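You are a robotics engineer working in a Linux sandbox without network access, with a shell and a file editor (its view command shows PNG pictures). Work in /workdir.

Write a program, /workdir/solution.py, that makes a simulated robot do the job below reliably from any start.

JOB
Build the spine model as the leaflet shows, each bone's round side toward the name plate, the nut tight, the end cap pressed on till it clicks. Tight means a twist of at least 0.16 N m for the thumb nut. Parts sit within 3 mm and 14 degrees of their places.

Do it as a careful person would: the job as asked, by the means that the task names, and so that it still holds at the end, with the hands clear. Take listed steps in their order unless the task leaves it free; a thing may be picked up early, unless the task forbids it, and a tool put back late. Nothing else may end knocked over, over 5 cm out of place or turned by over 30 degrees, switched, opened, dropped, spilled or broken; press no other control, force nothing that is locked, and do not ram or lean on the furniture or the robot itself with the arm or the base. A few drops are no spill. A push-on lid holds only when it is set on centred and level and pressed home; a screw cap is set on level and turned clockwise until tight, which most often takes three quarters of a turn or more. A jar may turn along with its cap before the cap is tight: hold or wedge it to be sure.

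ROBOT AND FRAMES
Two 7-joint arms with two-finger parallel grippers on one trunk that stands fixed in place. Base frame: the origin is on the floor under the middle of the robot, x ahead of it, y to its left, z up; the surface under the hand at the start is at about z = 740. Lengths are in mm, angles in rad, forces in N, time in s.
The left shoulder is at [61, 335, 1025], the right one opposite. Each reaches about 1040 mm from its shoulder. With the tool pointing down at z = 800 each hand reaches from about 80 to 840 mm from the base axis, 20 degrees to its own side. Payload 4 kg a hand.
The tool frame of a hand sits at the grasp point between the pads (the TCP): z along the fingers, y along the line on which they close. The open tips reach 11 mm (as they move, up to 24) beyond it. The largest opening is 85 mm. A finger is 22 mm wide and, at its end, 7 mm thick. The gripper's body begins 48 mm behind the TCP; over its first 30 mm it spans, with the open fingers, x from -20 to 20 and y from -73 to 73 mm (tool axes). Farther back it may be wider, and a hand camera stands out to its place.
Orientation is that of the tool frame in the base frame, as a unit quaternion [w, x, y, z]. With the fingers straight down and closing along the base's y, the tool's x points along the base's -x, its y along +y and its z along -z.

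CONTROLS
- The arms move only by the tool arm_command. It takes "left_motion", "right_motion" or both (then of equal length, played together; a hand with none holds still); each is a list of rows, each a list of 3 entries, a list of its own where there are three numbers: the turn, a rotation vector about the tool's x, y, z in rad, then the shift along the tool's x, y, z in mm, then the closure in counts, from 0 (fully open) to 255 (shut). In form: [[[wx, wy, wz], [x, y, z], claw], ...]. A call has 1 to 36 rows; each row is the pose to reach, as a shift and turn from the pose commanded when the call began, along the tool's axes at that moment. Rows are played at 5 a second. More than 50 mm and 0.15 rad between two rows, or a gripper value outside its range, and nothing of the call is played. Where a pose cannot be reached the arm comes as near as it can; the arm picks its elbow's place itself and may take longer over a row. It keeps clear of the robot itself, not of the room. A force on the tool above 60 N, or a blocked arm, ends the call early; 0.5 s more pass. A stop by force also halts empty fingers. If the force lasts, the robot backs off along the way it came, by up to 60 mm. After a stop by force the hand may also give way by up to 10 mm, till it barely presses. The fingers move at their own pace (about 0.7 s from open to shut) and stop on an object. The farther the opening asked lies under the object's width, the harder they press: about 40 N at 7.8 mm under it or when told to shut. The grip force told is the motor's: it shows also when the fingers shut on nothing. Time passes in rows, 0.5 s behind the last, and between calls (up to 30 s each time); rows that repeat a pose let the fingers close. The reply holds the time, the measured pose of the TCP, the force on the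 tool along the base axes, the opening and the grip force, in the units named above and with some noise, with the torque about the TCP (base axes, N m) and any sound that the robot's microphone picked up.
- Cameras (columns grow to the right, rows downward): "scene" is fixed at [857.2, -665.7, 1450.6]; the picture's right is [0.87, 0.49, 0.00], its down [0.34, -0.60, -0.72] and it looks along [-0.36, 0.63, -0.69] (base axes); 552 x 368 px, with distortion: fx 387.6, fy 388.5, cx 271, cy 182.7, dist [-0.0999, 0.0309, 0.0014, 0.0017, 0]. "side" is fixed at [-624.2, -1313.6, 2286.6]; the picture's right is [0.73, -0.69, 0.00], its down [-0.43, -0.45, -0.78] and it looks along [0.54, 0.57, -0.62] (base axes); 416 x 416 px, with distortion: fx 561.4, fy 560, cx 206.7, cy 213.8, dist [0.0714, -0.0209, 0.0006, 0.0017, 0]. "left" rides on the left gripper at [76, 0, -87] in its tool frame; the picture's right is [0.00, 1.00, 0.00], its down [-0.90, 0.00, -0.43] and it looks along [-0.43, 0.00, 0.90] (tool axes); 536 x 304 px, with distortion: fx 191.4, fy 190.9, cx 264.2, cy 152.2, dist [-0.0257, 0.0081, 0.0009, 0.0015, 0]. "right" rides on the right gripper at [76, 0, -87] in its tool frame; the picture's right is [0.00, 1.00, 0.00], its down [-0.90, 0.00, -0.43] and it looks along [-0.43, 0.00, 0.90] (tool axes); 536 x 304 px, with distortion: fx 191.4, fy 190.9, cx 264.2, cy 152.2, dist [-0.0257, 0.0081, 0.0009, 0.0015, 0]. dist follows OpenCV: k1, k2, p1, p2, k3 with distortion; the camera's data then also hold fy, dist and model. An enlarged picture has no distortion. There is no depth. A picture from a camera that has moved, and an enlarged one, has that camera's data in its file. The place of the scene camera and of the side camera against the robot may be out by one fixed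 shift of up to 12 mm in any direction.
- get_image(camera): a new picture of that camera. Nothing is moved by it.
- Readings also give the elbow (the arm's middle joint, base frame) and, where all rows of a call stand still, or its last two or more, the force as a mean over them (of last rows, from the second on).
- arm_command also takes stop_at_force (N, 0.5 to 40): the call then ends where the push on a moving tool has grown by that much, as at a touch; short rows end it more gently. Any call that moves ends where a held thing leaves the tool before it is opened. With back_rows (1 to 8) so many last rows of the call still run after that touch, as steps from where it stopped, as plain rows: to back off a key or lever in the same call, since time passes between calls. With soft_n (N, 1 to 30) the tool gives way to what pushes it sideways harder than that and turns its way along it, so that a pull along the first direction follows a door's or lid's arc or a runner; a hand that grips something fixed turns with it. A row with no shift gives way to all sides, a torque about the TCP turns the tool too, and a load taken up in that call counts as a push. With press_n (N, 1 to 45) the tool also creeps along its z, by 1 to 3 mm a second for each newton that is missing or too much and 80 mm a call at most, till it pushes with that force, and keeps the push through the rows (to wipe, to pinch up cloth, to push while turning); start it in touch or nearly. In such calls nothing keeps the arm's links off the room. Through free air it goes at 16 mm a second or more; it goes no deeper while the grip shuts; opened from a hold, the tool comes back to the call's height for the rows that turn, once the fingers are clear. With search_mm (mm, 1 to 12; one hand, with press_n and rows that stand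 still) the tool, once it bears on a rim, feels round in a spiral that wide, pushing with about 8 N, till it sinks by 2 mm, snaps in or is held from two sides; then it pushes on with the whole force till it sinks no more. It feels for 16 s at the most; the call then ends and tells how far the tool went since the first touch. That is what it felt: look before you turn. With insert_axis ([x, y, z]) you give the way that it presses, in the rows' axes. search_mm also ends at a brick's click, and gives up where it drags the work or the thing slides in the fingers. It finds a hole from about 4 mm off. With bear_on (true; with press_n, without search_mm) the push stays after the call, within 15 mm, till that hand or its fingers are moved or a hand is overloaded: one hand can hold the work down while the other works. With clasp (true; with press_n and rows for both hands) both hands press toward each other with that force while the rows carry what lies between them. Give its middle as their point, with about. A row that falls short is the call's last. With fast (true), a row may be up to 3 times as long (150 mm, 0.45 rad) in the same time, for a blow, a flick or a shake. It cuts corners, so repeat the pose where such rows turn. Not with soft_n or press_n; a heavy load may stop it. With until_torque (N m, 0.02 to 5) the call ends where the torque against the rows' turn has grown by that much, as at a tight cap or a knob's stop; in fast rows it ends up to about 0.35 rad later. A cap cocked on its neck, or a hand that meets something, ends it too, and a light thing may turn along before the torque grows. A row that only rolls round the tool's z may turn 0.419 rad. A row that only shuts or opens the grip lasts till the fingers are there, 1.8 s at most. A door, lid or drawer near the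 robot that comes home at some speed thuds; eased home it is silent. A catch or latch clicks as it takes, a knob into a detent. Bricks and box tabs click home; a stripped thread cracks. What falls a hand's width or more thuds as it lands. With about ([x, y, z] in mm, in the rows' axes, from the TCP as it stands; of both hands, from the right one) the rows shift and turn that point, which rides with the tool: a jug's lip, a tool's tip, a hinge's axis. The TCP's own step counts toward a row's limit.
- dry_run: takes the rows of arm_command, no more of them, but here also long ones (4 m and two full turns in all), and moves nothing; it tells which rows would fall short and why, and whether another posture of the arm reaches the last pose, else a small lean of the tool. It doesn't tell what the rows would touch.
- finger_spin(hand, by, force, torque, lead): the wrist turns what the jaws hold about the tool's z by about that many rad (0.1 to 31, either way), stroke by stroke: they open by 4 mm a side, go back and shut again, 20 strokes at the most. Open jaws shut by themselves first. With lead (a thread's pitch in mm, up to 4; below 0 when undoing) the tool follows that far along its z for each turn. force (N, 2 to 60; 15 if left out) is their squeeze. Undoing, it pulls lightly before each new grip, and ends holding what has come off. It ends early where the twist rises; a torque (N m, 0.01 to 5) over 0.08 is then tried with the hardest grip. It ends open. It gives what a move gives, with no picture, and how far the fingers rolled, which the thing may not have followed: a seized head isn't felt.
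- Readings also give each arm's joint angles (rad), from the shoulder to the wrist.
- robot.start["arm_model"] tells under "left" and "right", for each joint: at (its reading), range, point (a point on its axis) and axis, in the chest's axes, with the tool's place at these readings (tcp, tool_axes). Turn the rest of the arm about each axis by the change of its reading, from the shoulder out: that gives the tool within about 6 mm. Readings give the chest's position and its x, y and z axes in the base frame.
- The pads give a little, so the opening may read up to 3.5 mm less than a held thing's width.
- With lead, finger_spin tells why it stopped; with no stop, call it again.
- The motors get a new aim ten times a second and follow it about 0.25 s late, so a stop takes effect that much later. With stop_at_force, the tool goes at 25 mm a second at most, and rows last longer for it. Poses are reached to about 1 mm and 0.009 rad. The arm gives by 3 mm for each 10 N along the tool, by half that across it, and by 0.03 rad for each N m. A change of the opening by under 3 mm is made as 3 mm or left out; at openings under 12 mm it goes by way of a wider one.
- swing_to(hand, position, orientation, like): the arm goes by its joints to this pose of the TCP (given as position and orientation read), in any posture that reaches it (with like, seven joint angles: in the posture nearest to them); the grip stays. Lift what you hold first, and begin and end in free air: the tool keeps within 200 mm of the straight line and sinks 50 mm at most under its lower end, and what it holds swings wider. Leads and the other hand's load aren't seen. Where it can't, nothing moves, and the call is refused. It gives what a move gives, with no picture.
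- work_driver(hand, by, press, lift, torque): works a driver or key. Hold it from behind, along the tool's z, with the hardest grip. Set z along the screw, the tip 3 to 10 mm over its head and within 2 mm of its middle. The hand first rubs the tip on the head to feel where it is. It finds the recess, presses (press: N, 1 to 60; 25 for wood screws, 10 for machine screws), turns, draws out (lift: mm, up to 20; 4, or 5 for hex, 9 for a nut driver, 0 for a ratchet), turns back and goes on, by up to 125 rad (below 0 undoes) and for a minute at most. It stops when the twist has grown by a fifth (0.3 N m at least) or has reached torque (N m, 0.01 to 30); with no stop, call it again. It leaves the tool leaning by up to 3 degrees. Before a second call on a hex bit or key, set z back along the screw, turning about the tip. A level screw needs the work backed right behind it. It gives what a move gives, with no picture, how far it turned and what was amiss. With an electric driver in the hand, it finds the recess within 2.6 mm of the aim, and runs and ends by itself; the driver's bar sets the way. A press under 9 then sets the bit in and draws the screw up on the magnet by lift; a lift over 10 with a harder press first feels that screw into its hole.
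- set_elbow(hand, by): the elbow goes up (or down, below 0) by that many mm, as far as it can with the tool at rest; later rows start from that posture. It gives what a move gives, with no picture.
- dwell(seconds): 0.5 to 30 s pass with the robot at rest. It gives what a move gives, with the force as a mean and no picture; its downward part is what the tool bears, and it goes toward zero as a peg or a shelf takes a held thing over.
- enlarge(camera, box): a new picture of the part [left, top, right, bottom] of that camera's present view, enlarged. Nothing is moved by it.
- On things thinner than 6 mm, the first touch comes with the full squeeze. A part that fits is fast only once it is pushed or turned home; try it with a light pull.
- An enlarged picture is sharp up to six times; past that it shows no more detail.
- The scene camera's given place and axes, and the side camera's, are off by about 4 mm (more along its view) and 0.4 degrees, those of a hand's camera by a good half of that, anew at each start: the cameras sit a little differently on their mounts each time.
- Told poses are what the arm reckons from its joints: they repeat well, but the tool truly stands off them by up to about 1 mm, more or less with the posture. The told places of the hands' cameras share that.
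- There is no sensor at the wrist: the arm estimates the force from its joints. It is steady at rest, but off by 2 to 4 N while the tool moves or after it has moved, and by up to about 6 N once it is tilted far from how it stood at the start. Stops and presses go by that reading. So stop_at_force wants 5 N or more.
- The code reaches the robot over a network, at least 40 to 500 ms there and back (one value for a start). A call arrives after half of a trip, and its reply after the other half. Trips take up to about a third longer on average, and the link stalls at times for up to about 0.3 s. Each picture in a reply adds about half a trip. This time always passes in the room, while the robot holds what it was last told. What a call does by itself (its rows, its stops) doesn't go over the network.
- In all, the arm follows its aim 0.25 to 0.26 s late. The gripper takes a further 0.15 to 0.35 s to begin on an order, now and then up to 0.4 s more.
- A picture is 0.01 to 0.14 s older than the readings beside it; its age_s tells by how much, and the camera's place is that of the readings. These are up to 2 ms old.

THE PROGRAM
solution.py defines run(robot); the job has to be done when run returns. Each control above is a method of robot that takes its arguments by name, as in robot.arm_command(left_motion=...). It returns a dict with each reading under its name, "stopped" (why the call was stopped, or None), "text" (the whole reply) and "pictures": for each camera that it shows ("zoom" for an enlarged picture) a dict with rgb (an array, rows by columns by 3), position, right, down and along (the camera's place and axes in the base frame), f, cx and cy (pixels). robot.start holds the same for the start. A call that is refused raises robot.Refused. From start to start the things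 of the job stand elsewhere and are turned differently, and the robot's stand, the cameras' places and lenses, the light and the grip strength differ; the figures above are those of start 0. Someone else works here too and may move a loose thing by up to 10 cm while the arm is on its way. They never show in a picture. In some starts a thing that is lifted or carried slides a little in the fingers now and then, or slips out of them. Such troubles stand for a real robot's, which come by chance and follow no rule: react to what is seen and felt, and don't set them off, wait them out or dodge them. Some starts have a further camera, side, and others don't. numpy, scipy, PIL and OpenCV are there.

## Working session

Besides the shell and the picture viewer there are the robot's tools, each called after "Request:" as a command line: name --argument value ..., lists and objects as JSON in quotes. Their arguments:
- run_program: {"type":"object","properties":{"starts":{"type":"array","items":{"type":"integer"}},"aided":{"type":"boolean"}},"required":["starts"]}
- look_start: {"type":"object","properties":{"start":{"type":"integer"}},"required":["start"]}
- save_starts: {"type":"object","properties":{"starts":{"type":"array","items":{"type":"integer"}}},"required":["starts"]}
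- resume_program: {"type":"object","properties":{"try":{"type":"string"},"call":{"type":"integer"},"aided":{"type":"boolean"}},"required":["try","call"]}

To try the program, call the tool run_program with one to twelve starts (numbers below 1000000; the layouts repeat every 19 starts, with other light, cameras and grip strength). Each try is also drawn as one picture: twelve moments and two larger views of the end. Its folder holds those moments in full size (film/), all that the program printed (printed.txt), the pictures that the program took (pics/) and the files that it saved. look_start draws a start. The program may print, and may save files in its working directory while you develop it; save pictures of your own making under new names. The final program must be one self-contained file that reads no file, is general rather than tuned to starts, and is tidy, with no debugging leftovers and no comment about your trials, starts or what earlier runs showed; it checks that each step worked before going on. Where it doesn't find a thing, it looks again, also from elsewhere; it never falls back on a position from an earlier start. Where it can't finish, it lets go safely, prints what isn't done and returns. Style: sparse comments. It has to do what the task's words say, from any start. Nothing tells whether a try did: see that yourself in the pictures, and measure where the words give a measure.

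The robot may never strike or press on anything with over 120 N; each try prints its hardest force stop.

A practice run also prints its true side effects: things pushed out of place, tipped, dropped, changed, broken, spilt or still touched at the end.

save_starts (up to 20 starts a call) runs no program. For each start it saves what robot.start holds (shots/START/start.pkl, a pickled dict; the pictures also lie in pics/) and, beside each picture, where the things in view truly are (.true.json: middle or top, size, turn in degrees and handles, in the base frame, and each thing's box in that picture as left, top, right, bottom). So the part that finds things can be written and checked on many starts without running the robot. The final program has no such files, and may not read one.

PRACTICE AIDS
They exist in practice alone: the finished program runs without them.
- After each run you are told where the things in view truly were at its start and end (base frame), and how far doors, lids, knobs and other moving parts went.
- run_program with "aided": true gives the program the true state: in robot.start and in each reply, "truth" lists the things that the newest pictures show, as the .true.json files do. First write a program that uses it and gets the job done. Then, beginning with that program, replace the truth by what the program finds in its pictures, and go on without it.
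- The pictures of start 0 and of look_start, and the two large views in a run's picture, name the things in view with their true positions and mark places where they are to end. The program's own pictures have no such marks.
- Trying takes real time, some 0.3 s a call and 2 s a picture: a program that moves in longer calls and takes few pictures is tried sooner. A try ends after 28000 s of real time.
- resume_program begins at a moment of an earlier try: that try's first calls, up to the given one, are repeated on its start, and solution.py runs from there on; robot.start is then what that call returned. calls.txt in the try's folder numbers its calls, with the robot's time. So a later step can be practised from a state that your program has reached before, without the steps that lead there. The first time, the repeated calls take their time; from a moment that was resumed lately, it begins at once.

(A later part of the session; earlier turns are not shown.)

```bash
cd /workdir && cat src/f_scene* src/g_grip*
```

```text
# ---------------------------------------------------------------- the workplace

SURE = 0.35


class Thing:
    def __init__(self, shape, pose):
        self.shape, self.pose, self.failures = shape, pose, 0

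    @property
    def middle(self):
        return apply(self.pose, self.shape.middle)

    @property
    def stations(self):
        """The ways in which it may be laid down, the most useful first."""
        return self.shape.stations[:None if lean_of(self.pose) > 0.9 else 1]


class Scene:
    """Where the stand, the board and the parts are."""

    def __init__(self):
        self.stand = self.board = self.leaflet = None
        self.loose, self.stack, self.mirages = [], [], []

    @property
    def tip(self):
        return shifted(self.stand, ROD_LENGTH * UP)

    @property
    def stack_height(self):
        return sum(shape.height for shape in self.stack)

    def seat(self, shape):
        """Where the part comes to rest when it is put on the rod next."""
        height = {NUT: ROD_LENGTH - 5.5, CAP: ROD_LENGTH + 8.3}.get(shape, self.stack_height + shape.height)
        return shifted(self.stand, height * UP)

    def drop(self, shape):
        """How far the part goes down from where it meets the rod's tip."""
        return self.tip[2, 3] + shape.height - self.seat(shape)[2, 3]

    def floors(self):
        rims = [prism(self.board @ frame([0, y, 0]), (150, 5.5), self.board[2, 3] + RIM_HEIGHT)
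                for y in (-365, 365)]
        return [prism(frame(), (3000, 3000), TABLE_Z), prism(self.board, (150, 370), self.board[2, 3]), *rims,
                prism(self.stand @ frame([8, 0, 0]), (65, 75), self.stand[2, 3])]

    def level(self, points, radius=0.0):
        """The highest ground within the radius of each point; within is all round if it is below zero."""
        points = np.atleast_2d(points) * [1, 1, 0] - 1000 * UP
        return np.max([np.where(gaps(points, radius, [floor]) < 0, floor[-1], 0) for floor in self.floors()], 0)

    def prisms(self, without=None):
        """All obstacles: the post, the walls to the left and behind, the leaning leaflet, and the work."""
        found = [prism(frame(), (0, 0), 2500, 50)]
        if self.board is None:
            return found + [prism(frame([750, 0, 0]), (500, 900), 1050), prism(frame([1500, 0, 0]), (500, 900), 2500),
                            prism(frame([0, 1075, 0]), (2000, 500), 2500)]
        found += [prism(self.leaflet @ frame([200 + x, 0, 0]), (200, 220), TABLE_Z + z)
                  for x, z in ((-1, 24), (14, 50), (29, 85), (49, 130), (75, 190), (110, 280))]
        found += [prism(self.board @ frame([880, 0, 0]), (500, 2000), 2500),
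                  prism(self.board @ frame([0, 1210, 0]), (2000, 500), 2500), prism(self.stand, (4, 4), self.tip[2, 3])]
        heights = np.cumsum([shape.height for shape in self.stack])
        things = [Thing(shape, shifted(self.stand, z * UP)) for shape, z in zip(self.stack, heights)] + self.loose
        return found + self.floors() + [p for t in things if t is not without for p in t.shape.prisms(t.pose)]

    def find_stand(self, shots, near):
        z, found = TABLE_Z + BOARD_HEIGHT + BASE_HEIGHT, []
        for shot in shots:
            seeds = [frame(shot.eye + ray * (shot.eye[2] - z)) @ turn @ frame([-25, 0, 0])
                     for ray in shot.blobs(90, 3) for turn in turns(24)]
            if seeds:
                rough = fit([shot], STAND, seeds, [18, 18, 0, 0, 0, 0.12], 5000)
                found.append(fit([shot], STAND, rough.pose, [4, 4, 0, 0, 0, 0.04]) if rough.score > 0.1 else rough)
        best = max(found, key=lambda f: f.score, default=None)
        if best is None or best.score < SURE:
            raise Trouble("the stand is not to be seen")
        self.stand = fit(near, STAND, best.pose, [3, 3, 0, 0, 0, 0.03], 500).pose
        if self.board is None:
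            board = fit(shots, BOARD, self.stand @ frame([58, 0, -BASE_HEIGHT]), [30, 30, 0, 0, 0, 0.02]).pose
            self.board = fit(near, BOARD, board, [3, 3, 0, 0, 0, 0.005], 500).pose
            self.find_leaflet(shots[:3])

    def find_leaflet(self, shots):
        found = [fit(shots, LEAFLET, self.board @ frame([190, y, -BOARD_HEIGHT]), [15, 30, 0, 0, 0, 0.06], 2500)
                 for y in range(-250, 401, 50)]
        self.leaflet = max(found, key=lambda f: f.score * ((inv(self.board) @ f.pose)[0, 3] > 158)).pose

    def resting_on(self, shot, rays, rests, mark):
        """For each ray, these resting poses put where the point mark of the part lies on it."""
        marks = rests[:, :3] @ [*mark, 1]
        ground = self.level(shot.eye + rays * (shot.eye[2] - TABLE_Z - marks[0, 2] - 5))[:, None]
        poses = np.tile(rests, (len(rays), 1, 1, 1))
        places = shot.eye + rays[:, None] * (shot.eye[2] - ground - marks[:, 2])[..., None]
        poses[..., :2, 3] += (places - marks)[..., :2]
        poses[..., 2, 3] += ground
        return poses

    def sightings(self, shot, shapes):
        """Small parts are sought by their colour, upright bones and discs by their hole."""
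        holes = shot.blobs(8, 25)
        for shape in shapes:
            if shape.small:
                rests = np.vstack([shape.rests(lean) for lean in shape.leans])
                seeds = self.resting_on(shot, shot.blobs(1.6 * shape.radius, 5, shape), rests, shape.middle)
            else:
                seeds = self.resting_on(shot, holes, shape.rests(0), [0, 0, 0])
            if not len(seeds):
                continue
            scores = match([shot], shape, seeds.reshape(-1, 4, 4)).reshape(len(seeds), -1)
            for i in np.argsort(-scores.max(1))[:2 if shape.core else 8]:
                if shape.small or scores[i].max() > 0.12:
                    found = fit([shot], shape, seeds[i, np.argsort(-scores[i])[:8]], [2, 2, 1, 0.1, 0.1, 0.1], 400)
                    yield found.score * shot.alone(shape, found.pose), Thing(shape, found.pose)

    def fallen(self, shot, bone):
        """Sightings of a bone that does not stand upright."""
        rays = shot.clutter(bone, 400)
        for lean in bone.leans[1:] if len(rays) else ():
            seeds = self.resting_on(shot, rays, bone.rests(lean), bone.middle)
            found = search([shot], bone, seeds, [6, 6, 0, 0.12, 0.12, 0.12])
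            yield found.score, Thing(bone, found.pose)

    def find_parts(self, shots):
        """Replaces what is known of the loose parts by what the pictures show."""
        wanted = ORDER[len(self.stack):]
        seen = [s for shot in shots for s in self.sightings(shot, dict.fromkeys(wanted))]
        for bone in wanted[:1]:
            if bone.core and (self.mirages or max((s for s, t in seen if t.shape is bone), default=0) < 0.45):
                seen += [s for shot in shots for s in self.fallen(shot, bone)]
        fixtures = self.floors()[2:]

        def rank(sighting):
            score, thing = sighting
            doubts = sum(m.shape is thing.shape and norm(m.middle - thing.middle) < 15 for m in self.mirages)
            doubts += gaps(thing.middle - 100 * UP, 4, fixtures) < 0
            return 0.3 * doubts - score - 0.3 * bool(thing.shape.core)

        self.loose = []
        for _, thing in sorted((s for s in seen if s[0] > 0.25), key=rank):
            taken = [prism(self.stand, (0, 0), 2000, 20), prism(self.leaflet @ frame([200, 0, 0]), (200, 212), 2000),
                     *(p for other in self.loose for p in other.shape.prisms(shifted(other.pose, 100 * UP)))]
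            if thing.shape in wanted and gaps(thing.middle, 3, taken) > 0:
                wanted.remove(thing.shape)
                self.loose.append(thing)

    def grounded(self, shots, shape, found):
        """The fit made again with the part resting on the ground, where that seems to be so."""
        pose, middle = found.pose, apply(found.pose, shape.middle)
        even = self.level(middle, -shape.radius) == self.level(middle, shape.radius)
        lean = min(shape.leans, key=lambda lean: abs(lean - lean_of(pose))) if shape.small and even else 0
        off, ground = abs(lean - lean_of(pose)), self.level(pose[:3, 3], 6)[0]
        if off < 0.35 and shape.lowest(pose) < ground + 8:
            rest = shifted(shape.resting(leaned(pose, lean)), [*middle[:2], ground])
            firm = fit(shots, shape, rest, [1.5, 1.5, 0, 0, 0, 0.04])
            return firm if firm.snug > found.snug - 0.06 or off < (0.12 if even else 0.06) else found
        if shape.core and lean_of(pose) > 0.9:
            ray, underside = middle - shots[0].eye, shape.underside(pose)
            hover = (underside[:, 2] - self.level(underside, -3)).min()
            return fit(shots, shape, shifted(pose, -hover * ray / ray[2]), [2, 2, 0, 0.06, 0.06, 0.06])
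        return found

    def measure(self, thing, shots):
        """Takes the part's pose from near pictures. Tells whether they show it."""
        shape, seeds = thing.shape, [thing.pose]
        for rests in map(shape.rests, shape.leans if len(shape.leans) > 1 else ()):
            rests[:, :3, 3] = thing.middle - rests[:, :3, :3] @ shape.middle
            seeds += np.array_split(rests, min(len(rests), 4) if shape.small else 1)
        fits = [search(shots, shape, poses, [4, 4, 2.5, 0.15, 0.15, 0.12]) for poses in seeds]
        best = max(fits, key=lambda found: found.snug + found.score + 0.08 * (lean_of(found.pose) < 0.35))
        if shape is NUT and lean_of(best.pose) < 0.35 and fits[-1].score > 0.72 * best.score:
            best = fits[-1]  # the boss of an upturned nut shows only faintly from above
        pose, score, _ = self.grounded(shots, shape, best)
        rivals = [match(shots, other, pose[None])[0] for other in VERTEBRAE if shape in VERTEBRAE]
        if score * max(shot.alone(shape, pose) for shot in shots) < SURE or score < max(rivals, default=0):
            return False
        sunk = self.level(apply(pose, shape.middle), -shape.radius)[0] - shape.lowest(pose)
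        thing.pose = shifted(pose, max(0, sunk) * UP)
        return True

    def slides(self, thing):
        """The shifts by which the part can be slid without running into anything."""
        shifts = np.vstack([length * turns(12)[:, :3, 0] for length in (40, 80)])
        higher = [p for p in self.prisms(thing) if p[-1] > thing.shape.lowest(thing.pose) + 3]
        room = gaps(thing.middle - 100 * UP + np.linspace(0, shifts, 9), thing.shape.radius, higher)
        return shifts[room.min(0) > np.minimum(room[0] - 0.5, 3)]

    def free_spots(self, thing):
        """Level places with room for the part, roomy and near ones first."""
        spots = np.array([[x, y, 0.0] for x in np.arange(330, 720, 30) for y in np.arange(-480, 481, 30)])
        spots = np.vstack([spots + self.board[1, 3] * np.array([0, 1, 0]), thing.middle])
        spots[:, 2] = self.level(spots, thing.shape.radius + 8)
        flat = spots[:, 2] == self.level(spots, -thing.shape.radius - 8)
        others = [p for p in self.prisms(thing) if p[-1] > self.board[2, 3] + 12 or p[5] > 0]
        room = gaps(spots - 100 * UP, thing.shape.radius, others)
        cost = norm((spots - thing.middle)[:, :2]) + 0.7 * np.abs(spots[:, 0] - 520) - 3 * np.minimum(room, 70)
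        chosen = []
        for i in np.argsort(cost):
            if flat[i] and room[i] > 12 and all(norm(spots[i] - spot) > 70 for spot in chosen):
                chosen.append(spots[i])
        return chosen


# ---------------------------------------------------------------- grips
# A grip is the tool's pose in the part's frame. The rod has to pass the hand, so most grips are slanted.

Grip = namedtuple("Grip", "tool width cost")
Plan = namedtuple("Plan", "cost arm thing grip posture aside")
PITCHES = np.radians([-15, 0, 15, 30, 45, 52, 58, 64, -35, -48])
PLAY, SQUEEZE, SAFE_FALL = 10.0, 8.0, 12.0
BY_COST = attrgetter("cost")


def grips(shape, pose):
    found = []
    up, count = (UP, 7) if lean_of(pose) < 0.9 else (pose[2, :3], None)
    for hold in shape.holds:
        across = np.array(hold.across)
        askew = abs(pose[2, :3] @ across)
        if askew > 0.5 or hold.side and pose[2, :3] @ hold.side < 0.7:
            continue
        ahead = unit(np.cross(across, up))
        for pitch in PITCHES[:count if hold.slants else 3]:
            R = np.array([ahead, across, np.cross(ahead, across)]).T @ slant(0, pitch)
            for share in (1, 0.6):
                depth, sin = share * hold.depth, abs(np.sin(pitch))
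                from_edge = min(11, depth / (2 * sin + 1e-6))
                from_tip = (depth - from_edge * sin) / np.cos(pitch)
                tcp = hold.middle + R @ [np.sign(pitch) * (11 - from_edge), 0, from_tip - tip_reach(hold.width)]
                cost = abs(pitch - 0.3) + 2 * askew + 3 * (1 - share) + hold.cost
                found.append(Grip(frame(tcp, R), hold.width, cost))
    return found


def above(T):
    """The pose from which the fingers come down beside the part."""
    across = T[:3, 1]
    return shifted(T, 60 * unit(UP - across[2] * across))


def ahead_of(T):
    return unit((T[:3, 0] + T[:3, 2]) * [1, 1, 0])


def picking_way(T):
    return [above(T), T, T]


def picking_hands(width):
    return [hand_spheres(w) for w in (width + PLAY, width + PLAY, width)]


def laid(shape, station, grip):
    """The part at rest in this station, or just so much higher that the hand clears the ground.

    A round part is turned so that the fingers close level.
    """
    pose = shape.resting(station @ yawed(np.arctan2(*grip.tool[:2, 1]) * shape.small))
    room = hand_room((pose @ grip.tool)[None], np.vstack(picking_hands(grip.width)), [prism(frame(), (3000, 3000), 0)])
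    return shifted(pose, max(0, LEAST_ROOM + 0.1 - room.min()) * UP)


def threading_way(T, drop, radius):
    """Two places to look at the rod from, the way down along it to T, and the way off."""
    over, ahead = shifted(T, (drop + 12) * UP), ahead_of(T)
    views = [shifted(over, side * np.cross(UP, ahead) - (radius + 25) * ahead) for side in (50, -50)]
    return [*views, over, shifted(T, drop / 2 * UP), T, T, T @ frame([0, 0, -55])]


def threading_hands(width):
    return [hand_spheres(width)] * 5 + [hand_spheres(width + PLAY)] * 2


class Chooser:
    """Chooses the hand and the grip for a part, and where to lay it if it has to be taken anew."""

    def __init__(self, planner, scene):
        self.planner, self.scene = planner, scene

    def threading(self, arm, thing, grip, start=None):
        """The cost, the way and the first posture for putting a part that is held so on the rod."""
        shape, seat, drop = thing.shape, self.scene.seat(thing.shape), self.scene.drop(thing.shape)
        ways = [threading_way(seat @ turn @ grip.tool, drop, shape.radius) for turn in turns(shape.turns)]
        costs, postures = self.planner.reach(arm, ways, self.scene.prisms(thing), threading_hands(grip.width), start)
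        best = np.argmin(costs)
        return costs[best] + 3 * max(0, -ways[best][0][2, 0]), ways[best], postures[best]

    def viewing(self, plan):
        """Two places near the grip to look at the part from, the first posture and the opening."""
        T, prisms = plan.thing.pose @ plan.grip.tool, self.scene.prisms(plan.thing)
        across, ahead, here = T[:3, 1], ahead_of(T), np.zeros(3)
        pairs = [(28 * across, -28 * across), (50 * across, here), (-50 * across, here),
                 (-45 * ahead, here), (45 * ahead, here), (here, here)]
        ways = [[shifted(above(T), d) for d in pair] + picking_way(T) for pair in pairs]
        options = []
        for extra, width in ((0, OPEN), (0.7, plan.grip.width + PLAY)):
            hands = [hand_spheres(width)] * 2 + picking_hands(plan.grip.width)
            costs, postures = self.planner.reach(plan.arm, ways, prisms, hands)
            costs += extra + np.array([0, 0.6, 0.6, 0.9, 0.9, 4])
            options += [(cost, way[:2], posture, width) for cost, way, posture in zip(costs, ways, postures)]
        return min(options, key=lambda option: option[0])[1:]

    def pickings(self, thing, pose, offered, arms):
        """Plans for taking the part from this pose with one of these grips, the best first."""
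        plans, prisms = [], self.scene.prisms(thing)
        for width in {grip.width for grip in offered}:
            alike = [grip for grip in offered if grip.width == width]
            ways = [picking_way(pose @ grip.tool) for grip in alike]
            for arm in arms:
                costs, postures = self.planner.reach(arm, ways, prisms, picking_hands(width))
                plans += [Plan(cost + grip.cost, arm, thing, grip, posture, None)
                          for cost, grip, posture in zip(costs, alike, postures) if np.isfinite(cost)]
        return sorted(plans, key=BY_COST)

    def direct(self, thing, pose, arms):
        """The best plan that takes the part from this pose straight to the rod, if there is one."""
        seat, prisms, best = self.scene.seat(thing.shape), self.scene.prisms(thing), None

        def passes_rod(grip):
            poses, hand = seat @ turns(min(thing.shape.turns, 4)) @ grip.tool, hand_spheres(grip.width)
            return grip.tool[2, 2] < -0.4 and hand_room(poses, hand, prisms).min(1).max() > LEAST_ROOM

        plans = self.pickings(thing, pose, list(filter(passes_rod, grips(thing.shape, pose))), arms)
        for tried, plan in enumerate(plans[:40]):
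            if best and (tried > 8 or plan.cost + 0.8 > best.cost):
                break
            cost = plan.cost + 0.5 * self.threading(plan.arm, thing, plan.grip, plan.posture)[0]
            if cost < (best.cost if best else np.inf):
                best = plan._replace(cost=cost)
        return best

    def laying(self, arm, thing, grip, poses):
        """The costs and first postures for laying the part down in these poses."""
        ways = [picking_way(pose @ grip.tool) for pose in poses]
        return self.planner.reach(arm, ways, self.scene.prisms(thing), picking_hands(grip.width))

    def laying_place(self, arm, thing, grip, wished):
        """The wished pose or, failing that, any other in which the part can be laid down, and the posture."""
        rests = [laid(thing.shape, station, grip) for station in thing.stations]
        choices = [frame(spot) @ turns(12) @ rest for rest in rests if thing.shape.lowest(rest) < SAFE_FALL
                   for spot in self.scene.free_spots(thing)[:8]]
        for poses in choices if wished is None else [[wished]] + choices:
            costs, postures = self.laying(arm, thing, grip, poses)
            if np.isfinite(costs.min()):
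                return poses[np.argmin(costs)], postures[np.argmin(costs)]
        raise Trouble(f"there is no place to lay the {thing.shape.name} down")

    def regrips(self, thing, pose, station, arms):
        """Plans that take the part from this pose and lay it down in the station, the best first."""
        shape, spots = thing.shape, self.scene.free_spots(thing)[:8]
        offered = [grip for grip in grips(shape, pose) if shape.lowest(laid(shape, station, grip)) < SAFE_FALL]
        plans = self.pickings(thing, pose, offered, arms)
        for spot in spots if plans else []:
            options = []
            for plan in plans[:6] + plans[6::len(plans) // 10 + 1]:
                rest = laid(shape, station, plan.grip)
                poses = frame(spot) @ turns(12) @ rest
                costs, postures = self.laying(plan.arm, thing, plan.grip, poses)
                costs += plan.cost + 0.4 * np.abs(postures - plan.posture).max(1) + 0.3 * shape.lowest(rest)
                options.append([plan._replace(cost=cost, aside=aside) for cost, aside in zip(costs, poses)])
            best = [min(same_turn, key=BY_COST) for same_turn in zip(*options)]
            yield from sorted((plan for plan in best if np.isfinite(plan.cost)), key=BY_COST)

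    def by_regrip(self, thing, pose, arms, stations):
        """A plan that lays the part down where and how it is easier to take, or so that it tips onto a better side."""
        both = self.planner.arms
        for k, station in enumerate(stations):
            for plan in islice(self.regrips(thing, pose, station, arms), 12 if k else None):
                tips, aside = abs(station[2, 1]) > 0.5, plan.aside
                if tips or self.direct(thing, aside, both) or self.by_regrip(thing, aside, both, stations[:k]):
                    return plan
        return None

    def dragging(self, thing):
        """Options for the shut fingers to draw the part by its top to where there are more ways to grip it."""
        x, y, *_, top = thing.shape.prisms(thing.pose)[0]
        touches = [frame([x, y, top], slant(k * np.pi / 6, pitch)) @ frame([9, 0, -tip_reach(0)])
                   for k in range(12) for pitch in (0.3, 0.6, 0.9)]
        offered, options = grips(thing.shape, thing.pose)[::3], []
        for shift in self.scene.slides(thing):
            gain = len(self.pickings(thing, shifted(thing.pose, shift), offered, self.planner.arms))
            ways = [[shifted(T, d) for d in (45 * UP, 8 * UP, 8 * UP + shift, 45 * UP + shift)] for T in touches]
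            options += [(arm, ways, (norm(shift) + shift[0]) / 40 - 2 * np.log1p(gain)) for arm in self.planner.arms]
        return options

    def only_to_look(self, thing, arms):
        """A plan with a grip in the air, which brings a hand near enough for a good look."""
        poses = [frame(thing.middle + 40 * UP, slant(k * np.pi / 4, pitch)) for k in range(8) for pitch in (0.3, 0.7)]
        plans = self.pickings(thing, thing.pose, [Grip(inv(thing.pose) @ T, 50.0, 0) for T in poses], arms)
        return plans[0] if plans else None

    def choose(self, things, arms, roughly=False):
        ways = [lambda thing: self.direct(thing, thing.pose, arms),
                lambda thing: self.by_regrip(thing, thing.pose, arms, thing.stations),
                lambda thing: roughly and self.only_to_look(thing, arms)]
        for make in ways:
            plans = list(filter(None, map(make, things)))
            if plans:
                return min(plans, key=lambda plan: plan.cost + plan.thing.failures + lean_of(plan.thing.pose))
        raise Beyond(f"no hand can take the {things[0].shape.name} from where it lies")
```

```bash
cd /workdir && cat src/h_job*; sed -n 48,60p src/d_arm.py
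```

```text
# ---------------------------------------------------------------- the job

SURVEY_Z, TOUCH, TWIST, PATIENCE = 1105.0, 7.0, 0.22, 30
DOWNWARD = slant(np.pi, 0)


class Job:
    def __init__(self, robot):
        self.link = Link(robot)
        self.arms = [Arm(self.link, name) for name in ("left", "right")]
        self.planner, self.scene = Planner(self.arms), Scene()
        self.chooser = Chooser(self.planner, self.scene)
        self.held, self.surveys, self.misses = None, 0, 0
        self.knows_table, self.knows_rod = False, True
        self.tight = self.clicked = False

    @property
    def holding(self):
        return self.held is not None and self.held.arm.holds(self.held.grip.width)

    def travel(self, arm, posture, T):
        self.rest(self.planner.other(arm))
        self.planner.travel(arm, posture, T, self.scene.prisms())

    def rest(self, arm):
        if np.abs(arm.joints - arm.resting).max() > 0.05:
            self.planner.travel(arm, arm.resting, None, self.scene.prisms())

    def enter(self, options, width):
        """Of the options (arm, ways, their costs), goes to the start of the best way."""
        found = []
        for arm, ways, extras in options:
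            costs, postures = self.planner.reach(arm, ways, self.scene.prisms(), [hand_spheres(width)] * len(ways[0]))
            found += [(cost, arm, way, posture) for cost, way, posture in zip(costs + extras, ways, postures)]
        found = [option for option in found if np.isfinite(option[0])]
        if not found:
            raise Trouble("the place is out of reach")
        _, arm, way, posture = min(found, key=lambda option: option[0])
        self.travel(arm, posture, way[0])
        arm.set_width(width)
        arm.go(way[0])
        return arm, way

    def hover(self, arm, x, y):
        """Brings the open hand over this place or, failing that, farther out on its own side."""
        steps = np.arange(4)
        ways = [[frame([x, y + 50 * k * arm.side, SURVEY_Z], DOWNWARD)] for k in steps]
        self.enter([(arm, ways, 10 * steps)], OPEN)

    def survey(self):
        """Looks over the whole table with both hands, each time from somewhat other places."""
        wide, near = [], []
        ahead, left = RANDOM.uniform([-110, -120], [0, 120]) * (self.surveys > 0)
        self.surveys += 1
        for arm, y in zip(self.arms, (190, -320)):
            for x in (615, 400):
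                self.hover(arm, x + ahead, y + left)
                arm.calibrate()
                wide.append(arm.look([680, 0.8 * y, TABLE_Z], 520))
                near += [arm.look([x + dx, y + dy, TABLE_Z], 240) for dx in (-65, 120) for dy in (-150, 150)]
            self.hover(arm, 330, 340 * arm.side)
            arm.resting = arm.joints
        self.scene.find_stand(wide, near)
        self.scene.find_parts(near)
        self.knows_table = True

    def inspect(self, plan):
        arm, thing = plan.arm, plan.thing
        views, posture, width = self.chooser.viewing(plan)
        self.travel(arm, posture, views[0])
        arm.set_width(width)
        return self.scene.measure(thing, arm.looks(views, thing.middle, 2 * thing.shape.radius + 45))

    def fetch(self, shape):
        things = [thing for thing in self.scene.loose if thing.shape is shape]
        if not things:
            self.knows_table = self.knows_rod = False
            raise Trouble(f"the {shape.name} is not to be seen")
        thing, patience = min(things, key=lambda thing: thing.failures), 3
        try:
            plan = self.chooser.choose(things, self.arms, roughly=True)
            thing, expected = plan.thing, plan.thing.middle
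            if not self.inspect(plan):
                patience = 1
                raise Trouble(f"the {shape.name} is not where it was seen")
            if norm(thing.middle - expected) > 14:
                return
            try:
                self.pick(self.chooser.choose([thing], self.arms))
            except Beyond:
                self.drag(thing)
        except Trouble:
            thing.failures += 1
            if thing.failures >= patience:
                self.scene.mirages.append(thing)
                self.knows_table = False
            raise

    def drag(self, thing):
        arm, way = self.enter(self.chooser.dragging(thing), 0)
        shift = (way[2] - way[1])[:3, 3]
        try:
            if not arm.feel(shifted(way[1], -20 * UP), TOUCH - 1, 22):
                raise Trouble(f"the {thing.shape.name} is not to be felt")
            arm.press(TOUCH, shift)
            thing.pose = shifted(thing.pose, shift)
        finally:
            arm.aim = arm.pose
            arm.go(shifted(arm.aim, 45 * UP))

    def pick(self, plan):
        arm, thing, grip = plan.arm, plan.thing, plan.grip
        shape, T = thing.shape, thing.pose @ grip.tool
        arm.set_width(grip.width + PLAY)
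        self.travel(arm, plan.posture, above(T))
        try:
            arm.feel(T, TOUCH + 1, 10)
            if apart(arm.pose, T)[0] > 2.5:
                raise Trouble(f"the fingers met something beside the {shape.name}")
            seen = fit([arm.look(thing.middle, 2 * shape.radius + 25)], shape, thing.pose, [2, 2, 0.5, 0, 0, 0.04])
            if not seen.plausible or apart(seen.pose, thing.pose)[0] > 4:
                raise Trouble(f"the {shape.name} is not between the fingers")
            arm.set_width(grip.width - SQUEEZE)
            if not arm.holds(grip.width):
                raise Trouble(f"the fingers did not close properly on the {shape.name}")
        except Trouble:
            arm.set_width(grip.width + PLAY)
            arm.go(above(T))
            raise
        self.held, self.misses = plan, 0
        self.scene.loose = [other for other in self.scene.loose if other is not thing]
        arm.load = np.c_[apply(inv(grip.tool), shape.balls[:, :3]), shape.balls[:, 3]]
        arm.go(above(T), 25)

    def let_go(self):
        arm, grip = self.held.arm, self.held.grip
        self.held, arm.load = None, arm.load[:0]
        arm.move(shifted(arm.aim, (arm.pose - arm.aim)[2, 3] * UP))
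        arm.set_width(grip.width + PLAY)

    def lay_down(self):
        _, arm, thing, grip, _, aside = self.held
        pose, posture = self.chooser.laying_place(arm, thing, grip, aside)
        T = pose @ grip.tool
        self.travel(arm, posture, above(T))
        arm.feel(shifted(T, -3 * UP), TOUCH, 13)
        thing.pose = shifted(pose, (self.scene.level(pose[:3, 3])[0] - thing.shape.lowest(pose)) * UP)
        self.scene.loose.append(thing)
        self.let_go()
        arm.go(above(T))

    def find_rod(self, arm, views):
        scene = self.scene
        if self.tight:
            mark, pose = NUT, shifted(scene.stand, scene.stack_height * UP)
        else:
            mark, pose = rod_shape(ROD_LENGTH - scene.stack_height), scene.tip
        rod = fit(arm.looks(views, pose[:3, 3] - 10 * UP, 70), mark, pose, [2.5, 2.5, 0.6, 0, 0, 0])
        if rod.score < 0.22 and rod.snug < 0.54:
            self.knows_table = False
            raise Trouble("the rod is not where it was seen")
        scene.stand = shifted(scene.stand, (rod.pose - pose)[:3, 3] * [1, 1, 0])

    def in_hand(self, arm, shape, tool):
        """The grip as it really is."""
        pose = arm.pose @ inv(tool)
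        shots = [arm.look(apply(pose, shape.middle), 2 * shape.radius + 25)]
        firm = fit(shots, shape, pose, [1.5, 1.5, 0.5, 0, 0, 0.05 * (shape.turns < 3)])
        free = fit(shots, shape, pose, [3, 3, 2, 0.12, 0.12, 0.08 * (shape.turns < 3)])
        found = free if free.snug > firm.snug + 0.08 else firm
        if not found.plausible:
            raise Trouble(f"the {shape.name} does not sit in the fingers as it should")
        return inv(found.pose) @ arm.pose

    def lower(self, arm, seated, drop):
        """Slides the part down the rod; drop is how far over its seat it meets the tip."""
        def height():
            return arm.pose[2, 3] - seated[2, 3]

        arm.move(shifted(seated, (drop + 4) * UP))
        if drop > 25:
            arm.move(shifted(seated, (drop - 10) * UP), 2, stop_at_force=TOUCH - 1)
            if height() > drop - 4:
                return False
        for wiggle in (0, 0, 0.05, -0.05):
            aim = frame(seated[:3, 3], yawed(wiggle) @ seated[:3, :3])
            if wiggle:
                arm.move(shifted(aim, (height() + 3) * UP))
            if self.holding:
                arm.feel(shifted(aim, -4 * UP), TOUCH + 60 * abs(wiggle), 11)
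            if height() < 4 or not self.holding:
                break
        return height() < 4 and self.holding

    def withdraw(self, arm, over):
        """Draws the part up off the rod again. Tells whether it came free."""
        for _ in range(3):
            if self.holding and arm.pose[2, 3] < over[2, 3] - 6:
                arm.move(over, 8, stop_at_force=TOUCH + 2)
        return self.holding and arm.pose[2, 3] > over[2, 3] - 6

    def mount(self):
        _, arm, thing, grip, _, _ = self.held
        shape, scene = thing.shape, self.scene
        self.misses += 1
        cost, way, posture = self.chooser.threading(arm, thing, grip)
        if not np.isfinite(cost):
            raise Trouble(f"the {shape.name} cannot go on the rod as it is held")
        self.travel(arm, posture, way[0])
        self.find_rod(arm, way[:2])
        seat = frame(scene.seat(shape)[:3, 3], (way[4] @ inv(grip.tool))[:3, :3])
        seated, drop = seat @ self.in_hand(arm, shape, grip.tool), scene.drop(shape)
        over = shifted(seated, (drop + 12) * UP)
        arm.go(over)
        self.link.heard = ""
        felt = self.lower(arm, seated, drop)
        if not felt and self.withdraw(arm, over):
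            raise Trouble(f"the {shape.name} did not go down the rod")
        self.let_go()
        arm.move(arm.aim @ frame([0, 0, -55]))
        if not felt:
            self.knows_table = self.knows_rod = False
            raise Trouble(f"the {shape.name} was lost at the rod")
        seen = fit([arm.look(apply(seat, shape.middle), 2 * shape.radius + 35)], shape, seat, [1, 1, 1, 0, 0, 0.04])
        if seen.score < 0.25 or apart(seen.pose, seat)[0] > 3:
            self.knows_rod = False
            raise Trouble(f"the {shape.name} is not to be seen in its place")
        scene.stack.append(shape)

    def check_rod(self):
        """Looks whether the next part is on the rod after all, and takes it again if it hangs there."""
        scene = self.scene
        shape = ORDER[len(scene.stack)]
        seat, drop = scene.seat(shape), scene.drop(shape)
        perches = [seat, shifted(seat, max(0, drop - THREAD_LENGTH) * UP), shifted(seat, drop * UP)]
        for perch in perches[:3 if drop > THREAD_LENGTH + 3 else 1]:
            ways = [[frame(perch[:3, 3], slant(k * np.pi / 6 + turn, 0.9)) @ frame([-15, 0, -100]) for turn in (0, 0.4)]
                    for k in range(12)]
            arm, way = self.enter([(arm, ways, 0) for arm in self.arms], OPEN)
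            shots = arm.looks(way, apply(perch, shape.middle), 2 * shape.radius + 55)
            seeds = perch @ turns(shape.turns if perch is seat else 36)
            seen = fit(shots, shape, seeds, [2, 2, 2.5, 0.02, 0.02, 0.05])
            if seen.score > SURE and apart(seen.pose, seat)[0] < 4:
                scene.stack.append(shape)
                break
            if seen.score > SURE:
                self.pick(self.chooser.choose([Thing(shape, seen.pose)], self.arms))
                break
        self.knows_rod = True

    def doubt_top(self):
        self.scene.stack.pop()
        self.knows_table = self.knows_rod = False

    def tighten(self):
        scene, options = self.scene, []
        home = shifted(scene.stand, scene.stack_height * UP)
        centre = home[:3, 3] + (tip_reach(NUT.holds[0].width) - NUT.height - 1) * UP
        for arm in self.arms:
            back = unit((arm.points[1] - centre) * [1, 1, 0])
            ways = [[frame(centre + d, turn[:3, :3] @ DOWNWARD) for d in (55 * back + 30 * UP, 20 * back + 22 * UP, 0)]
                    for turn in turns(12)]
            options.append((arm, ways, 0))
        arm, way = self.enter(options, OPEN)

        def measure(poses):
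            shots = []
            for pose in poses:
                arm.go(frame(pose[:3, 3], plumb(arm.aim)))
                if pose is not way[1]:
                    shots.append(arm.look(home[:3, 3], 60))
            nut = fit(shots, NUT, [home, scene.seat(NUT)], [2, 2, 2, 0, 0, 0])
            if nut.score < SURE:
                self.doubt_top()
                raise Trouble("the thumb nut is not to be seen on the rod")
            return nut.pose[:3, 3]

        centre[:2] = measure(way)[:2]
        stopped = None
        for _ in range(6):
            stopped = arm.spin(centre, 4 * np.pi, TWIST)
            if stopped:
                arm.spin(centre, 0.35, 1.4 * TWIST)
                break
        arm.set_width(OPEN)
        gap = measure(way[::-1])[2] - home[2, 3]
        if "twist" not in str(stopped) or gap > 2.5:
            raise Trouble("the thumb nut is not tight yet")
        self.tight = True

    def press_cap(self):
        top = self.scene.seat(CAP)[:3, 3]
        leans = np.repeat([0, 0.1, 0.2, 0.3], 12)
        poses = [frame(top, slant(k * np.pi / 6, lean)) @ frame([0, 0, -tip_reach(0)]) for k, lean in enumerate(leans)]
        ways = [[shifted(T, 20 * UP), shifted(T, 6 * UP)] for T in poses]
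        arm, way = self.enter([(arm, ways, 15 * leans) for arm in self.arms], 0)
        try:
            arm.move(shifted(way[1], -14 * UP), 2, stop_at_force=TOUCH - 1)
            if arm.pose[2, 3] < way[1][2, 3] - 11.5:
                self.doubt_top()
                raise Trouble("the end cap is not to be felt")
            for force in (15, 25, 35, 45, 45):
                arm.press(force)
                if "snap" in self.link.heard or "click" in self.link.heard:
                    self.clicked = True
                    return
            raise Trouble("the end cap did not click")
        finally:
            arm.aim = arm.pose
            arm.go(way[0])

    def step(self):
        stack = self.scene.stack
        if self.held and not self.holding:
            print(f"The {self.held.thing.shape.name} slipped out of the fingers.")
            self.knows_table = False
            self.knows_rod &= norm((self.held.arm.pose - self.scene.stand)[:2, 3]) > 60
            self.let_go()
        elif self.held and self.held.aside is None and self.knows_table and self.misses < 3:
            self.mount()
        elif self.held:
            self.lay_down()
        elif not self.knows_table:
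            self.survey()
        elif not self.knows_rod:
            self.check_rod()
        elif NUT in stack and not self.tight:
            self.tighten()
        elif CAP in stack:
            self.press_cap()
        else:
            self.fetch(ORDER[len(stack)])

    def attempt(self, action, *args):
        try:
            action(*args)
        except (Trouble, ValueError) as why:
            print(f"Trouble: {why}.")
            self.planner.whim = min(self.planner.whim + 0.7, 3)

    def lift(self, arm):
        arm.move(shifted(arm.pose, max(0, SURVEY_Z - arm.pose[2, 3]) * UP))
        arm.resting = arm.joints

    def build(self):
        for arm in self.arms:
            self.attempt(self.lift, arm)
        steps, reached = 0, 0
        while not self.clicked and steps < PATIENCE:
            steps += 1
            self.attempt(self.step)
            if len(self.scene.stack) > reached:
                steps, reached, self.planner.whim = 0, len(self.scene.stack), 0

    def finish(self):
        """Empties the hands, takes them away from the work and tells what is not done."""
        for _ in range(3):
            if self.held:
                self.attempt(self.lay_down if self.holding else self.let_go)
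        for arm in self.arms:
            self.attempt(self.rest, arm)
        left = [shape.name for shape in ORDER[len(self.scene.stack):]]
        if left:
            print("Not on the rod:", ", ".join(left))
        if not self.tight:
            print("The thumb nut is not tight.")
        print("The spine model is built." if self.clicked else "The end cap has not clicked.")


def run(robot):
    job = Job(robot)
    job.build()
    job.finish()
    def __init__(self, link, name):
        self.link, self.name, self.side = link, name, 1 if name == "left" else -1
        model, chest = link.now["arm_model"][name], np.array(link.now["chest position"])
        self.zero, (self.low, self.high) = np.array(model["at"]), np.array(model["range"]).T
        self.points, self.axes = np.array(model["point"]) + chest, unit(np.array(model["axis"]))
        self.tool = frame(model["tcp"] + chest, rot(rotvec(np.array(model["tool_axes"]).T)))
        self.cross = [np.cross(np.eye(3), a) for a in self.axes]
        self.aim, self.claw, self.resting = self.pose, 0, self.joints
        self.lens = link.now["pictures"][name]
        self.mount_error = np.zeros(3)
        self.load = np.zeros((0, 4))

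    def read(self, what):
```

```bash
cd /workdir && cat dev/log.py dev/rebuild.py dev/t34.py dev/t35.py dev/t33.py dev/t29.py dev/tr.sh dev/show.py; ls; ls tries | tail -15
```

```text
# ---- development log
import pickle as _pk, time as _time, os as _os, traceback as _tb
_LOG={'calls':[],'shots':[],'fits':[],'events':[]}; _S={'lines':[]}
_print=print
def print(*a,**k): _S['lines'].append(' '.join(map(str,a))+'\n')
def _say(*a):
    print(f"[{_S['job'].link.now['t']:.0f}|{_S['n']}]",*a,flush=True)
def _r(v,k=1): return '('+' '.join(f'{x+0:g}' for x in np.round(np.asarray(v,float).ravel(),k))+')'
class _Robot:
    def __init__(s,r): s._r=r; s.start=r.start; s.Refused=r.Refused
    def __getattr__(s,name):
        def call(**k):
            _S['n']+=1
            try: out=getattr(s._r,name)(**k)
            except s.Refused as e:
                n=_S['job'].link.now; _LOG['events'].append(('refused',name,k,{x:n[x] for x in n if 'joint' in x},str(e))); raise
            if name=='swing_to':
                n=_S['job'].link.now; _LOG['events'].append(('swung',name,k,{x:n[x] for x in n if 'joint' in x},out[k['hand']+'_joint angles'],out['t']-n['t']))
            _S['reply']=out
            if name!='enlarge': _LOG['calls'].append((_S['n'],name,{a:(np.array([[*r[0],*r[1],r[2]] for r in b[-1:]],np.float32) if 'motion' in a else b) for a,b in k.items()},{a:b for a,b in out.items() if a not in('pictures','text','truth','arm_model')}))
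            if name!='enlarge':
                if out.get('stopped') and 'as much as was asked' not in out['stopped']: _say('STOP',name,out['stopped'][:150])
                if out.get('heard'): _say('HEARD',out['heard'])
                if name=='finger_spin': _say('spin',out.get('fingers rolled'),out[k['hand']+'_position'])
            return out
        return call
_shot_init=Shot.__init__
def _init(s,picture,eye,distance):
    _shot_init(s,picture,eye,distance); s.id=len(_LOG['shots'])
    _LOG['shots'].append(dict(n=_S['n'],pic={k:v for k,v in picture.items() if k!='rgb'},eye=eye,dist=distance,truth=_S['reply'].get('truth')))
Shot.__init__=_init
_fit=fit
def fit(shots,shape,seeds,spread,tries=1500):
    r=_fit(shots,shape,seeds,spread,tries); who=__import__('sys')._getframe(1).f_code.co_name
    if who=='grounded': who='measure'
    if who=='search': who=__import__('sys')._getframe(2).f_code.co_name; who={'measure':'<genexpr>'}.get(who,who)
    if who not in('sightings','fallen'):
        s0=np.reshape(seeds,(-1,4,4))[0]
        _LOG['fits'].append(dict(who=who,shots=[s.id for s in shots],shape=shape.name,seeds=np.array(seeds) if np.size(seeds)<200 else s0,spread=spread,pose=r.pose,score=r.score,snug=r.snug,stack=len(_S['job'].scene.stack)))
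        if who not in('<genexpr>','<listcomp>') and (who!='find_stand' or shape is not STAND): _say(f"  {who[:9]} {shape.name[:6]} {r.score:.2f}/{r.snug:.2f} d",_r((r.pose-s0)[:3,3]),_r(np.degrees(rotvec(r.pose[:3,:3]@s0[:3,:3].T)),0),'#',shots[0].id)
    return r
def _wrap(cls,name,before=None,after=None):
    f=getattr(cls,name)
    def g(s,*a,**k):
        if before: before(s,*a)
        r=f(s,*a,**k)
        if after: after(s,r,*a)
        return r
    setattr(cls,name,g)
def _pick(s,p): _say('PICK',p.thing.shape.name,p.arm.name,'pitch',round(np.degrees(np.arccos(-p.grip.tool[2,2]))),'w',round(p.grip.width,1),'at',_r(p.thing.middle),'lean',round(np.degrees(lean_of(p.thing.pose))),'ASIDE' if p.aside is not None else '')
_wrap(Job,'pick',_pick,lambda s,r,p:_say('  held',p.arm.width,p.arm.read('gripper_force')))
_wrap(Scene,'measure',None,lambda s,r,t,sh:_say('  measured',r,t.shape.name[:6],_r(t.middle),_r(t.pose[2,:3],2),round(match(sh,t.shape,t.pose[None])[0],2),'#',sh[0].id))
_wrap(Job,'drag',lambda s,t:_say('DRAG',t.shape.name,_r(t.middle)),lambda s,r,t:_say('  to',_r(t.middle)))
_wrap(Job,'lower',None,lambda s,r,arm,seated,drop,*a:_say('  lowered',r,_r((arm.pose-seated)[:3,3]),'F',_r(arm.read('contact_force')),'w',arm.width,'rod',_r(s.scene.stand[:2,3])))
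_wrap(Job,'survey',None,lambda s,r:_say('SURVEY #%d stand'%len(_LOG['shots']),_r(s.scene.stand[:3,3]),_r(np.degrees(yaw_of(s.scene.stand))),' '.join(t.shape.name[:3]+_r(t.middle[:2],0)+('L%d'%np.degrees(lean_of(t.pose)))*int(lean_of(t.pose)>.5) for t in s.scene.loose)))
def _feel(s,r,T,*a):
    if r: _say('  touch',_r((s.pose-T)[:3,3]),_r(s.read('contact_force')))
_wrap(Arm,'feel',None,_feel)
def _move(s,r,T,*a):
    if not r and not s.is_at(T) and abs((s.pose-T)[2,3])<2: _say('SHORT',_r((s.pose-T)[:3,3]),_r(rotvec(s.pose[:3,:3]@T[:3,:3].T),3),'F',_r(s.read('contact_force')),'q',_r(s.joints,2))
_wrap(Arm,'move',None,_move)
_wrap(Arm,'press',None,lambda s,r,f,*a:_say('pressed',f,_r(s.pose[:3,3]),_r(s.read('contact_force'))))
_ji=Job.__init__
def _jinit(s,robot): _S['job']=s; _ji(s,robot)
Job.__init__=_jinit
_run=run
def run(robot):
    _S['n']=0; t0=_time.process_time(); _LOG['truth']=robot.start.get('truth')
    try: _run(_Robot(robot))
    except Exception: print(_tb.format_exc()); _print(_tb.format_exc()[-600:])
    finally:
        _LOG['end']=_S['reply'].get('truth'); _pk.dump(_LOG,open('log.pk','wb')); open('log.txt','w').write(''.join(_S['lines']))
        _print('calls',_S['n'],'cpu',round(_time.process_time()-t0),'troubles',sum('Trouble' in l for l in _S['lines']),'|',_S['lines'][-1][:200])
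from replay import *
from fake import FakeRobot
def rig():
    link=Link(FakeRobot(0)); arms=[Arm(link,'left'),Arm(link,'right')]; pl=Planner(arms)
    for a in arms:
        c,q=pl.reach(a,[[frame([330,a.side*340,1100],slant(np.pi,0))]],[prism(frame(),(0,0),2500,50)],[hand_spheres(85)]); link.now[a.name+'_joint angles']=q[0]; a.resting=q[0]
    return link,arms,pl
def scene_of(r,n):
    sc=Scene(); F=r.log['fits']
    sc.board=[f for f in F if f['shape']=='board'][1]['pose']; sc.leaflet=[f for f in F if f['shape']=='leaflet'][0]['pose']
    sc.stand=[f for f in F if f['shape']=='stand' and len(f['shots'])>3][0]['pose']; sc.stack=ORDER[:n]
    return sc
def why(pl,sc,thing,pose=None):
    pose=thing.pose if pose is None else pose
    P=sc.prisms(thing); from collections import Counter; C=Counter(); best=[]
    for g in grips(thing.shape,pose):
        T=pose@g.tool; way=picking_way(T); hands=picking_hands(g.width)
        rooms=np.array([[hand_room(W[None],h,[p]).min() for p in P] for W,h in zip(way,hands)]).min(0)
        pitch=round(np.degrees(np.arccos(min(1,-T[2,2]))))
        if rooms.min()<LEAST_ROOM: C['hand',int(rooms.argmin())]+=1; continue
        for a in pl.arms:
            _,q=a.postures(way[0][None])
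            if not len(q): C['noIK',a.name]+=1; continue
            q2,ok=a.solve(T,q,5); ok&=a.slack(q2)>0
            if not ok.any(): C['noIK2',a.name]+=1; continue
            h=hands[0][hands[0][:,3]>15]
            cl=np.minimum(pl.clearance(a,q,P,h),pl.clearance(a,q2,P,h))[ok]; i=cl.argmax()
            c,r=a.spheres(np.array([q[ok][i],q2[ok][i]]),h); m=np.array([free_room(c,r,[p]).min(0) for p in P])
            best.append((round(float(cl[i]),1),a.name,pitch,round(np.degrees(yaw_of(T))),tuple(map(int,np.unravel_index(m.argmin(),m.shape))),round(float(a.slack(q2[ok][i])),2)))
    print(len(P),'prisms',dict(C)); print(sorted(best,reverse=True)[:8])
from rebuild import *
import sys
ims=[]
for a in sys.argv[1:]:
    run,i=a.split(':'); i=int(i); r=Run(run); sc=scene_of(r,0)
    f=max([f for f in r.log['fits'] if i in f['shots']],key=lambda f:f['score']); t=Thing(r.shape(f),f['pose']); sh=[r.shot(k) for k in f['shots']]
    G=[]; g=sc.grounded; sc.grounded=lambda *a:G.append(g(*a)) or G[-1]
    ok=sc.measure(t,sh); p=G[-1].pose
    im=draw(sh[0],sh[0].rgb,t.shape,p,L=.8); im=cv2.resize(im,(536,304))[20:-20,130:-130].copy()
    cv2.putText(im,f"{i} {t.shape.name[:3]} {ok} {np.degrees(lean_of(p)):.0f}",(4,16),0,.5,(255,0,0),2)
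    cv2.putText(im,f"{G[-1].score:.2f}/{G[-1].snug:.2f} a{max(s.alone(t.shape,p) for s in sh):.2f} c{np.mean([s.colour_match(t.shape,p[None])[0] for s in sh]):.2f}",(4,36),0,.5,(255,0,0),2); ims.append(im)
grid(ims,5,'pics/p.png')
from rebuild import *
r=Run('038_start106'); sc=scene_of(r,6); s=VERTEBRAE[2]; ims=[]
seed=frame([481,330,749])@s.rests(-np.pi/2)
for ids in [(93,94),(137,138),(181,182)]:
    sh=[r.shot(i) for i in ids]; f=search(sh,s,seed,[8,8,2,.1,.1,.12]); print(round(f.score,2),round(f.snug,2),apply(f.pose,s.middle).round(1),f.pose[2,:3].round(2),round(s.lowest(f.pose),1))
    for x in sh: ims.append(draw(x,x.rgb,s,f.pose,k=1.5,L=.6)[:,150:-150])
grid(ims,3,'pics/p.png')
from rebuild import *
import sys
for d in sorted(sum((glob.glob(f'runs/{p}*') for p in sys.argv[2:]),[])):
    r=Run(os.path.basename(d)); seen=set(); sc=scene_of(r,0); out=[]
    for f in r.log['fits']:
        if f['who'] in('measure','<genexpr>') and f['shape']==sys.argv[1] and f['stack']<14+(f['shape']=='end cap')*2 and f['score']>.45 and f['shots'][0] not in seen and f['pose'][2,3]<800:
            seen.add(f['shots'][0]); t=Thing(r.shape(f),f['pose']); ok=sc.measure(t,[r.shot(i) for i in f['shots']])
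            out.append(f"{f['shots'][0]}:{'' if ok else 'NO'}{np.degrees(lean_of(t.pose)):.0f}"+(f"/{np.degrees(np.arctan2(t.pose[1,2],t.pose[0,2])):.0f}" if .3<lean_of(t.pose)<3 else ""))
    print(d[5:],*out)
from rebuild import *
import sys
M={}
for pre in sorted(glob.glob('runs/031*'))[int(sys.argv[1])::2]:
    r=Run(os.path.basename(pre)); done=set()
    for f in r.log['fits']:
        if f['who']=='measure' and f['shape']!='disc' and f['score']>.35 and f['shape'] not in done and lean_of(f['pose'])<.3:
            done.add(f['shape']); s=r.shape(f); sh=[r.shot(i) for i in f['shots']]; mid=apply(f['pose'],s.middle); v=[]
            for lean in s.leans:
                rs=s.rests(lean) if lean else f['pose'][None].copy(); rs[:,:3,3]=mid-rs[:,:3,:3]@s.middle
                g=search(sh,s,rs,[4,4,2.5,.15,.15,.12]); v.append((g.snug+g.score)*(lean==0 or lean_of(g.pose)>.5))
            M.setdefault('vert' if 'vert' in s.name else s.name,[]).append(round(float(v[0]-max(v[1:])),2))
for k,v in M.items(): print(k,sorted(v)[:8],len(v))
#!/bin/bash
# troubles of tries, each with the pick before it
for d in /workdir/runs/$1*; do echo "== $(basename $d)"; awk '/PICK/{p=$0;next} /Trouble|slipped|HEARD.*(thud|crack)|STOP (arm|swing)|check_ro|Traceback/{if(p&&!/spin|pressed|snap/)print p;p="";print}' $d/log.txt | sed 's/-tipped vertebra//; s/; the commanded pose is now the measured one//; s/stopped in row//' | grep -v "^Trouble.*held thing" | cut -c1-${2:-125} | uniq -c | sed 's/^ *1 //'; done
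from replay import *
import sys
r=Run(sys.argv[1]); ims=[]
for i in map(int,sys.argv[2:]):
    F=[f for f in r.log['fits'] if i in f['shots'] and len(f['shots'])<4]; sh=r.shot(i)
    if F: f=max(F,key=lambda f:f['score']+f['snug']); im=draw(sh,sh.rgb,r.shape(f),f['pose'],L=.8); t=f"{i} {f['who'][:7]} {f['score']:.2f}/{f['snug']:.2f} {f['pose'][2,:3].round(1)}"
    else: im=sh.rgb[:,:,::-1].copy(); t=str(i)
    im=cv2.resize(im,(536,304))[:,60:-60].copy(); cv2.putText(im,t,(4,16),0,.5,(255,0,0),2); ims.append(im)
grid(ims,3,'pics/p.png')
bak
dev
pics
runs
shots
solution.py
src
start0ls: cannot access 'tries': No such file or directory
```

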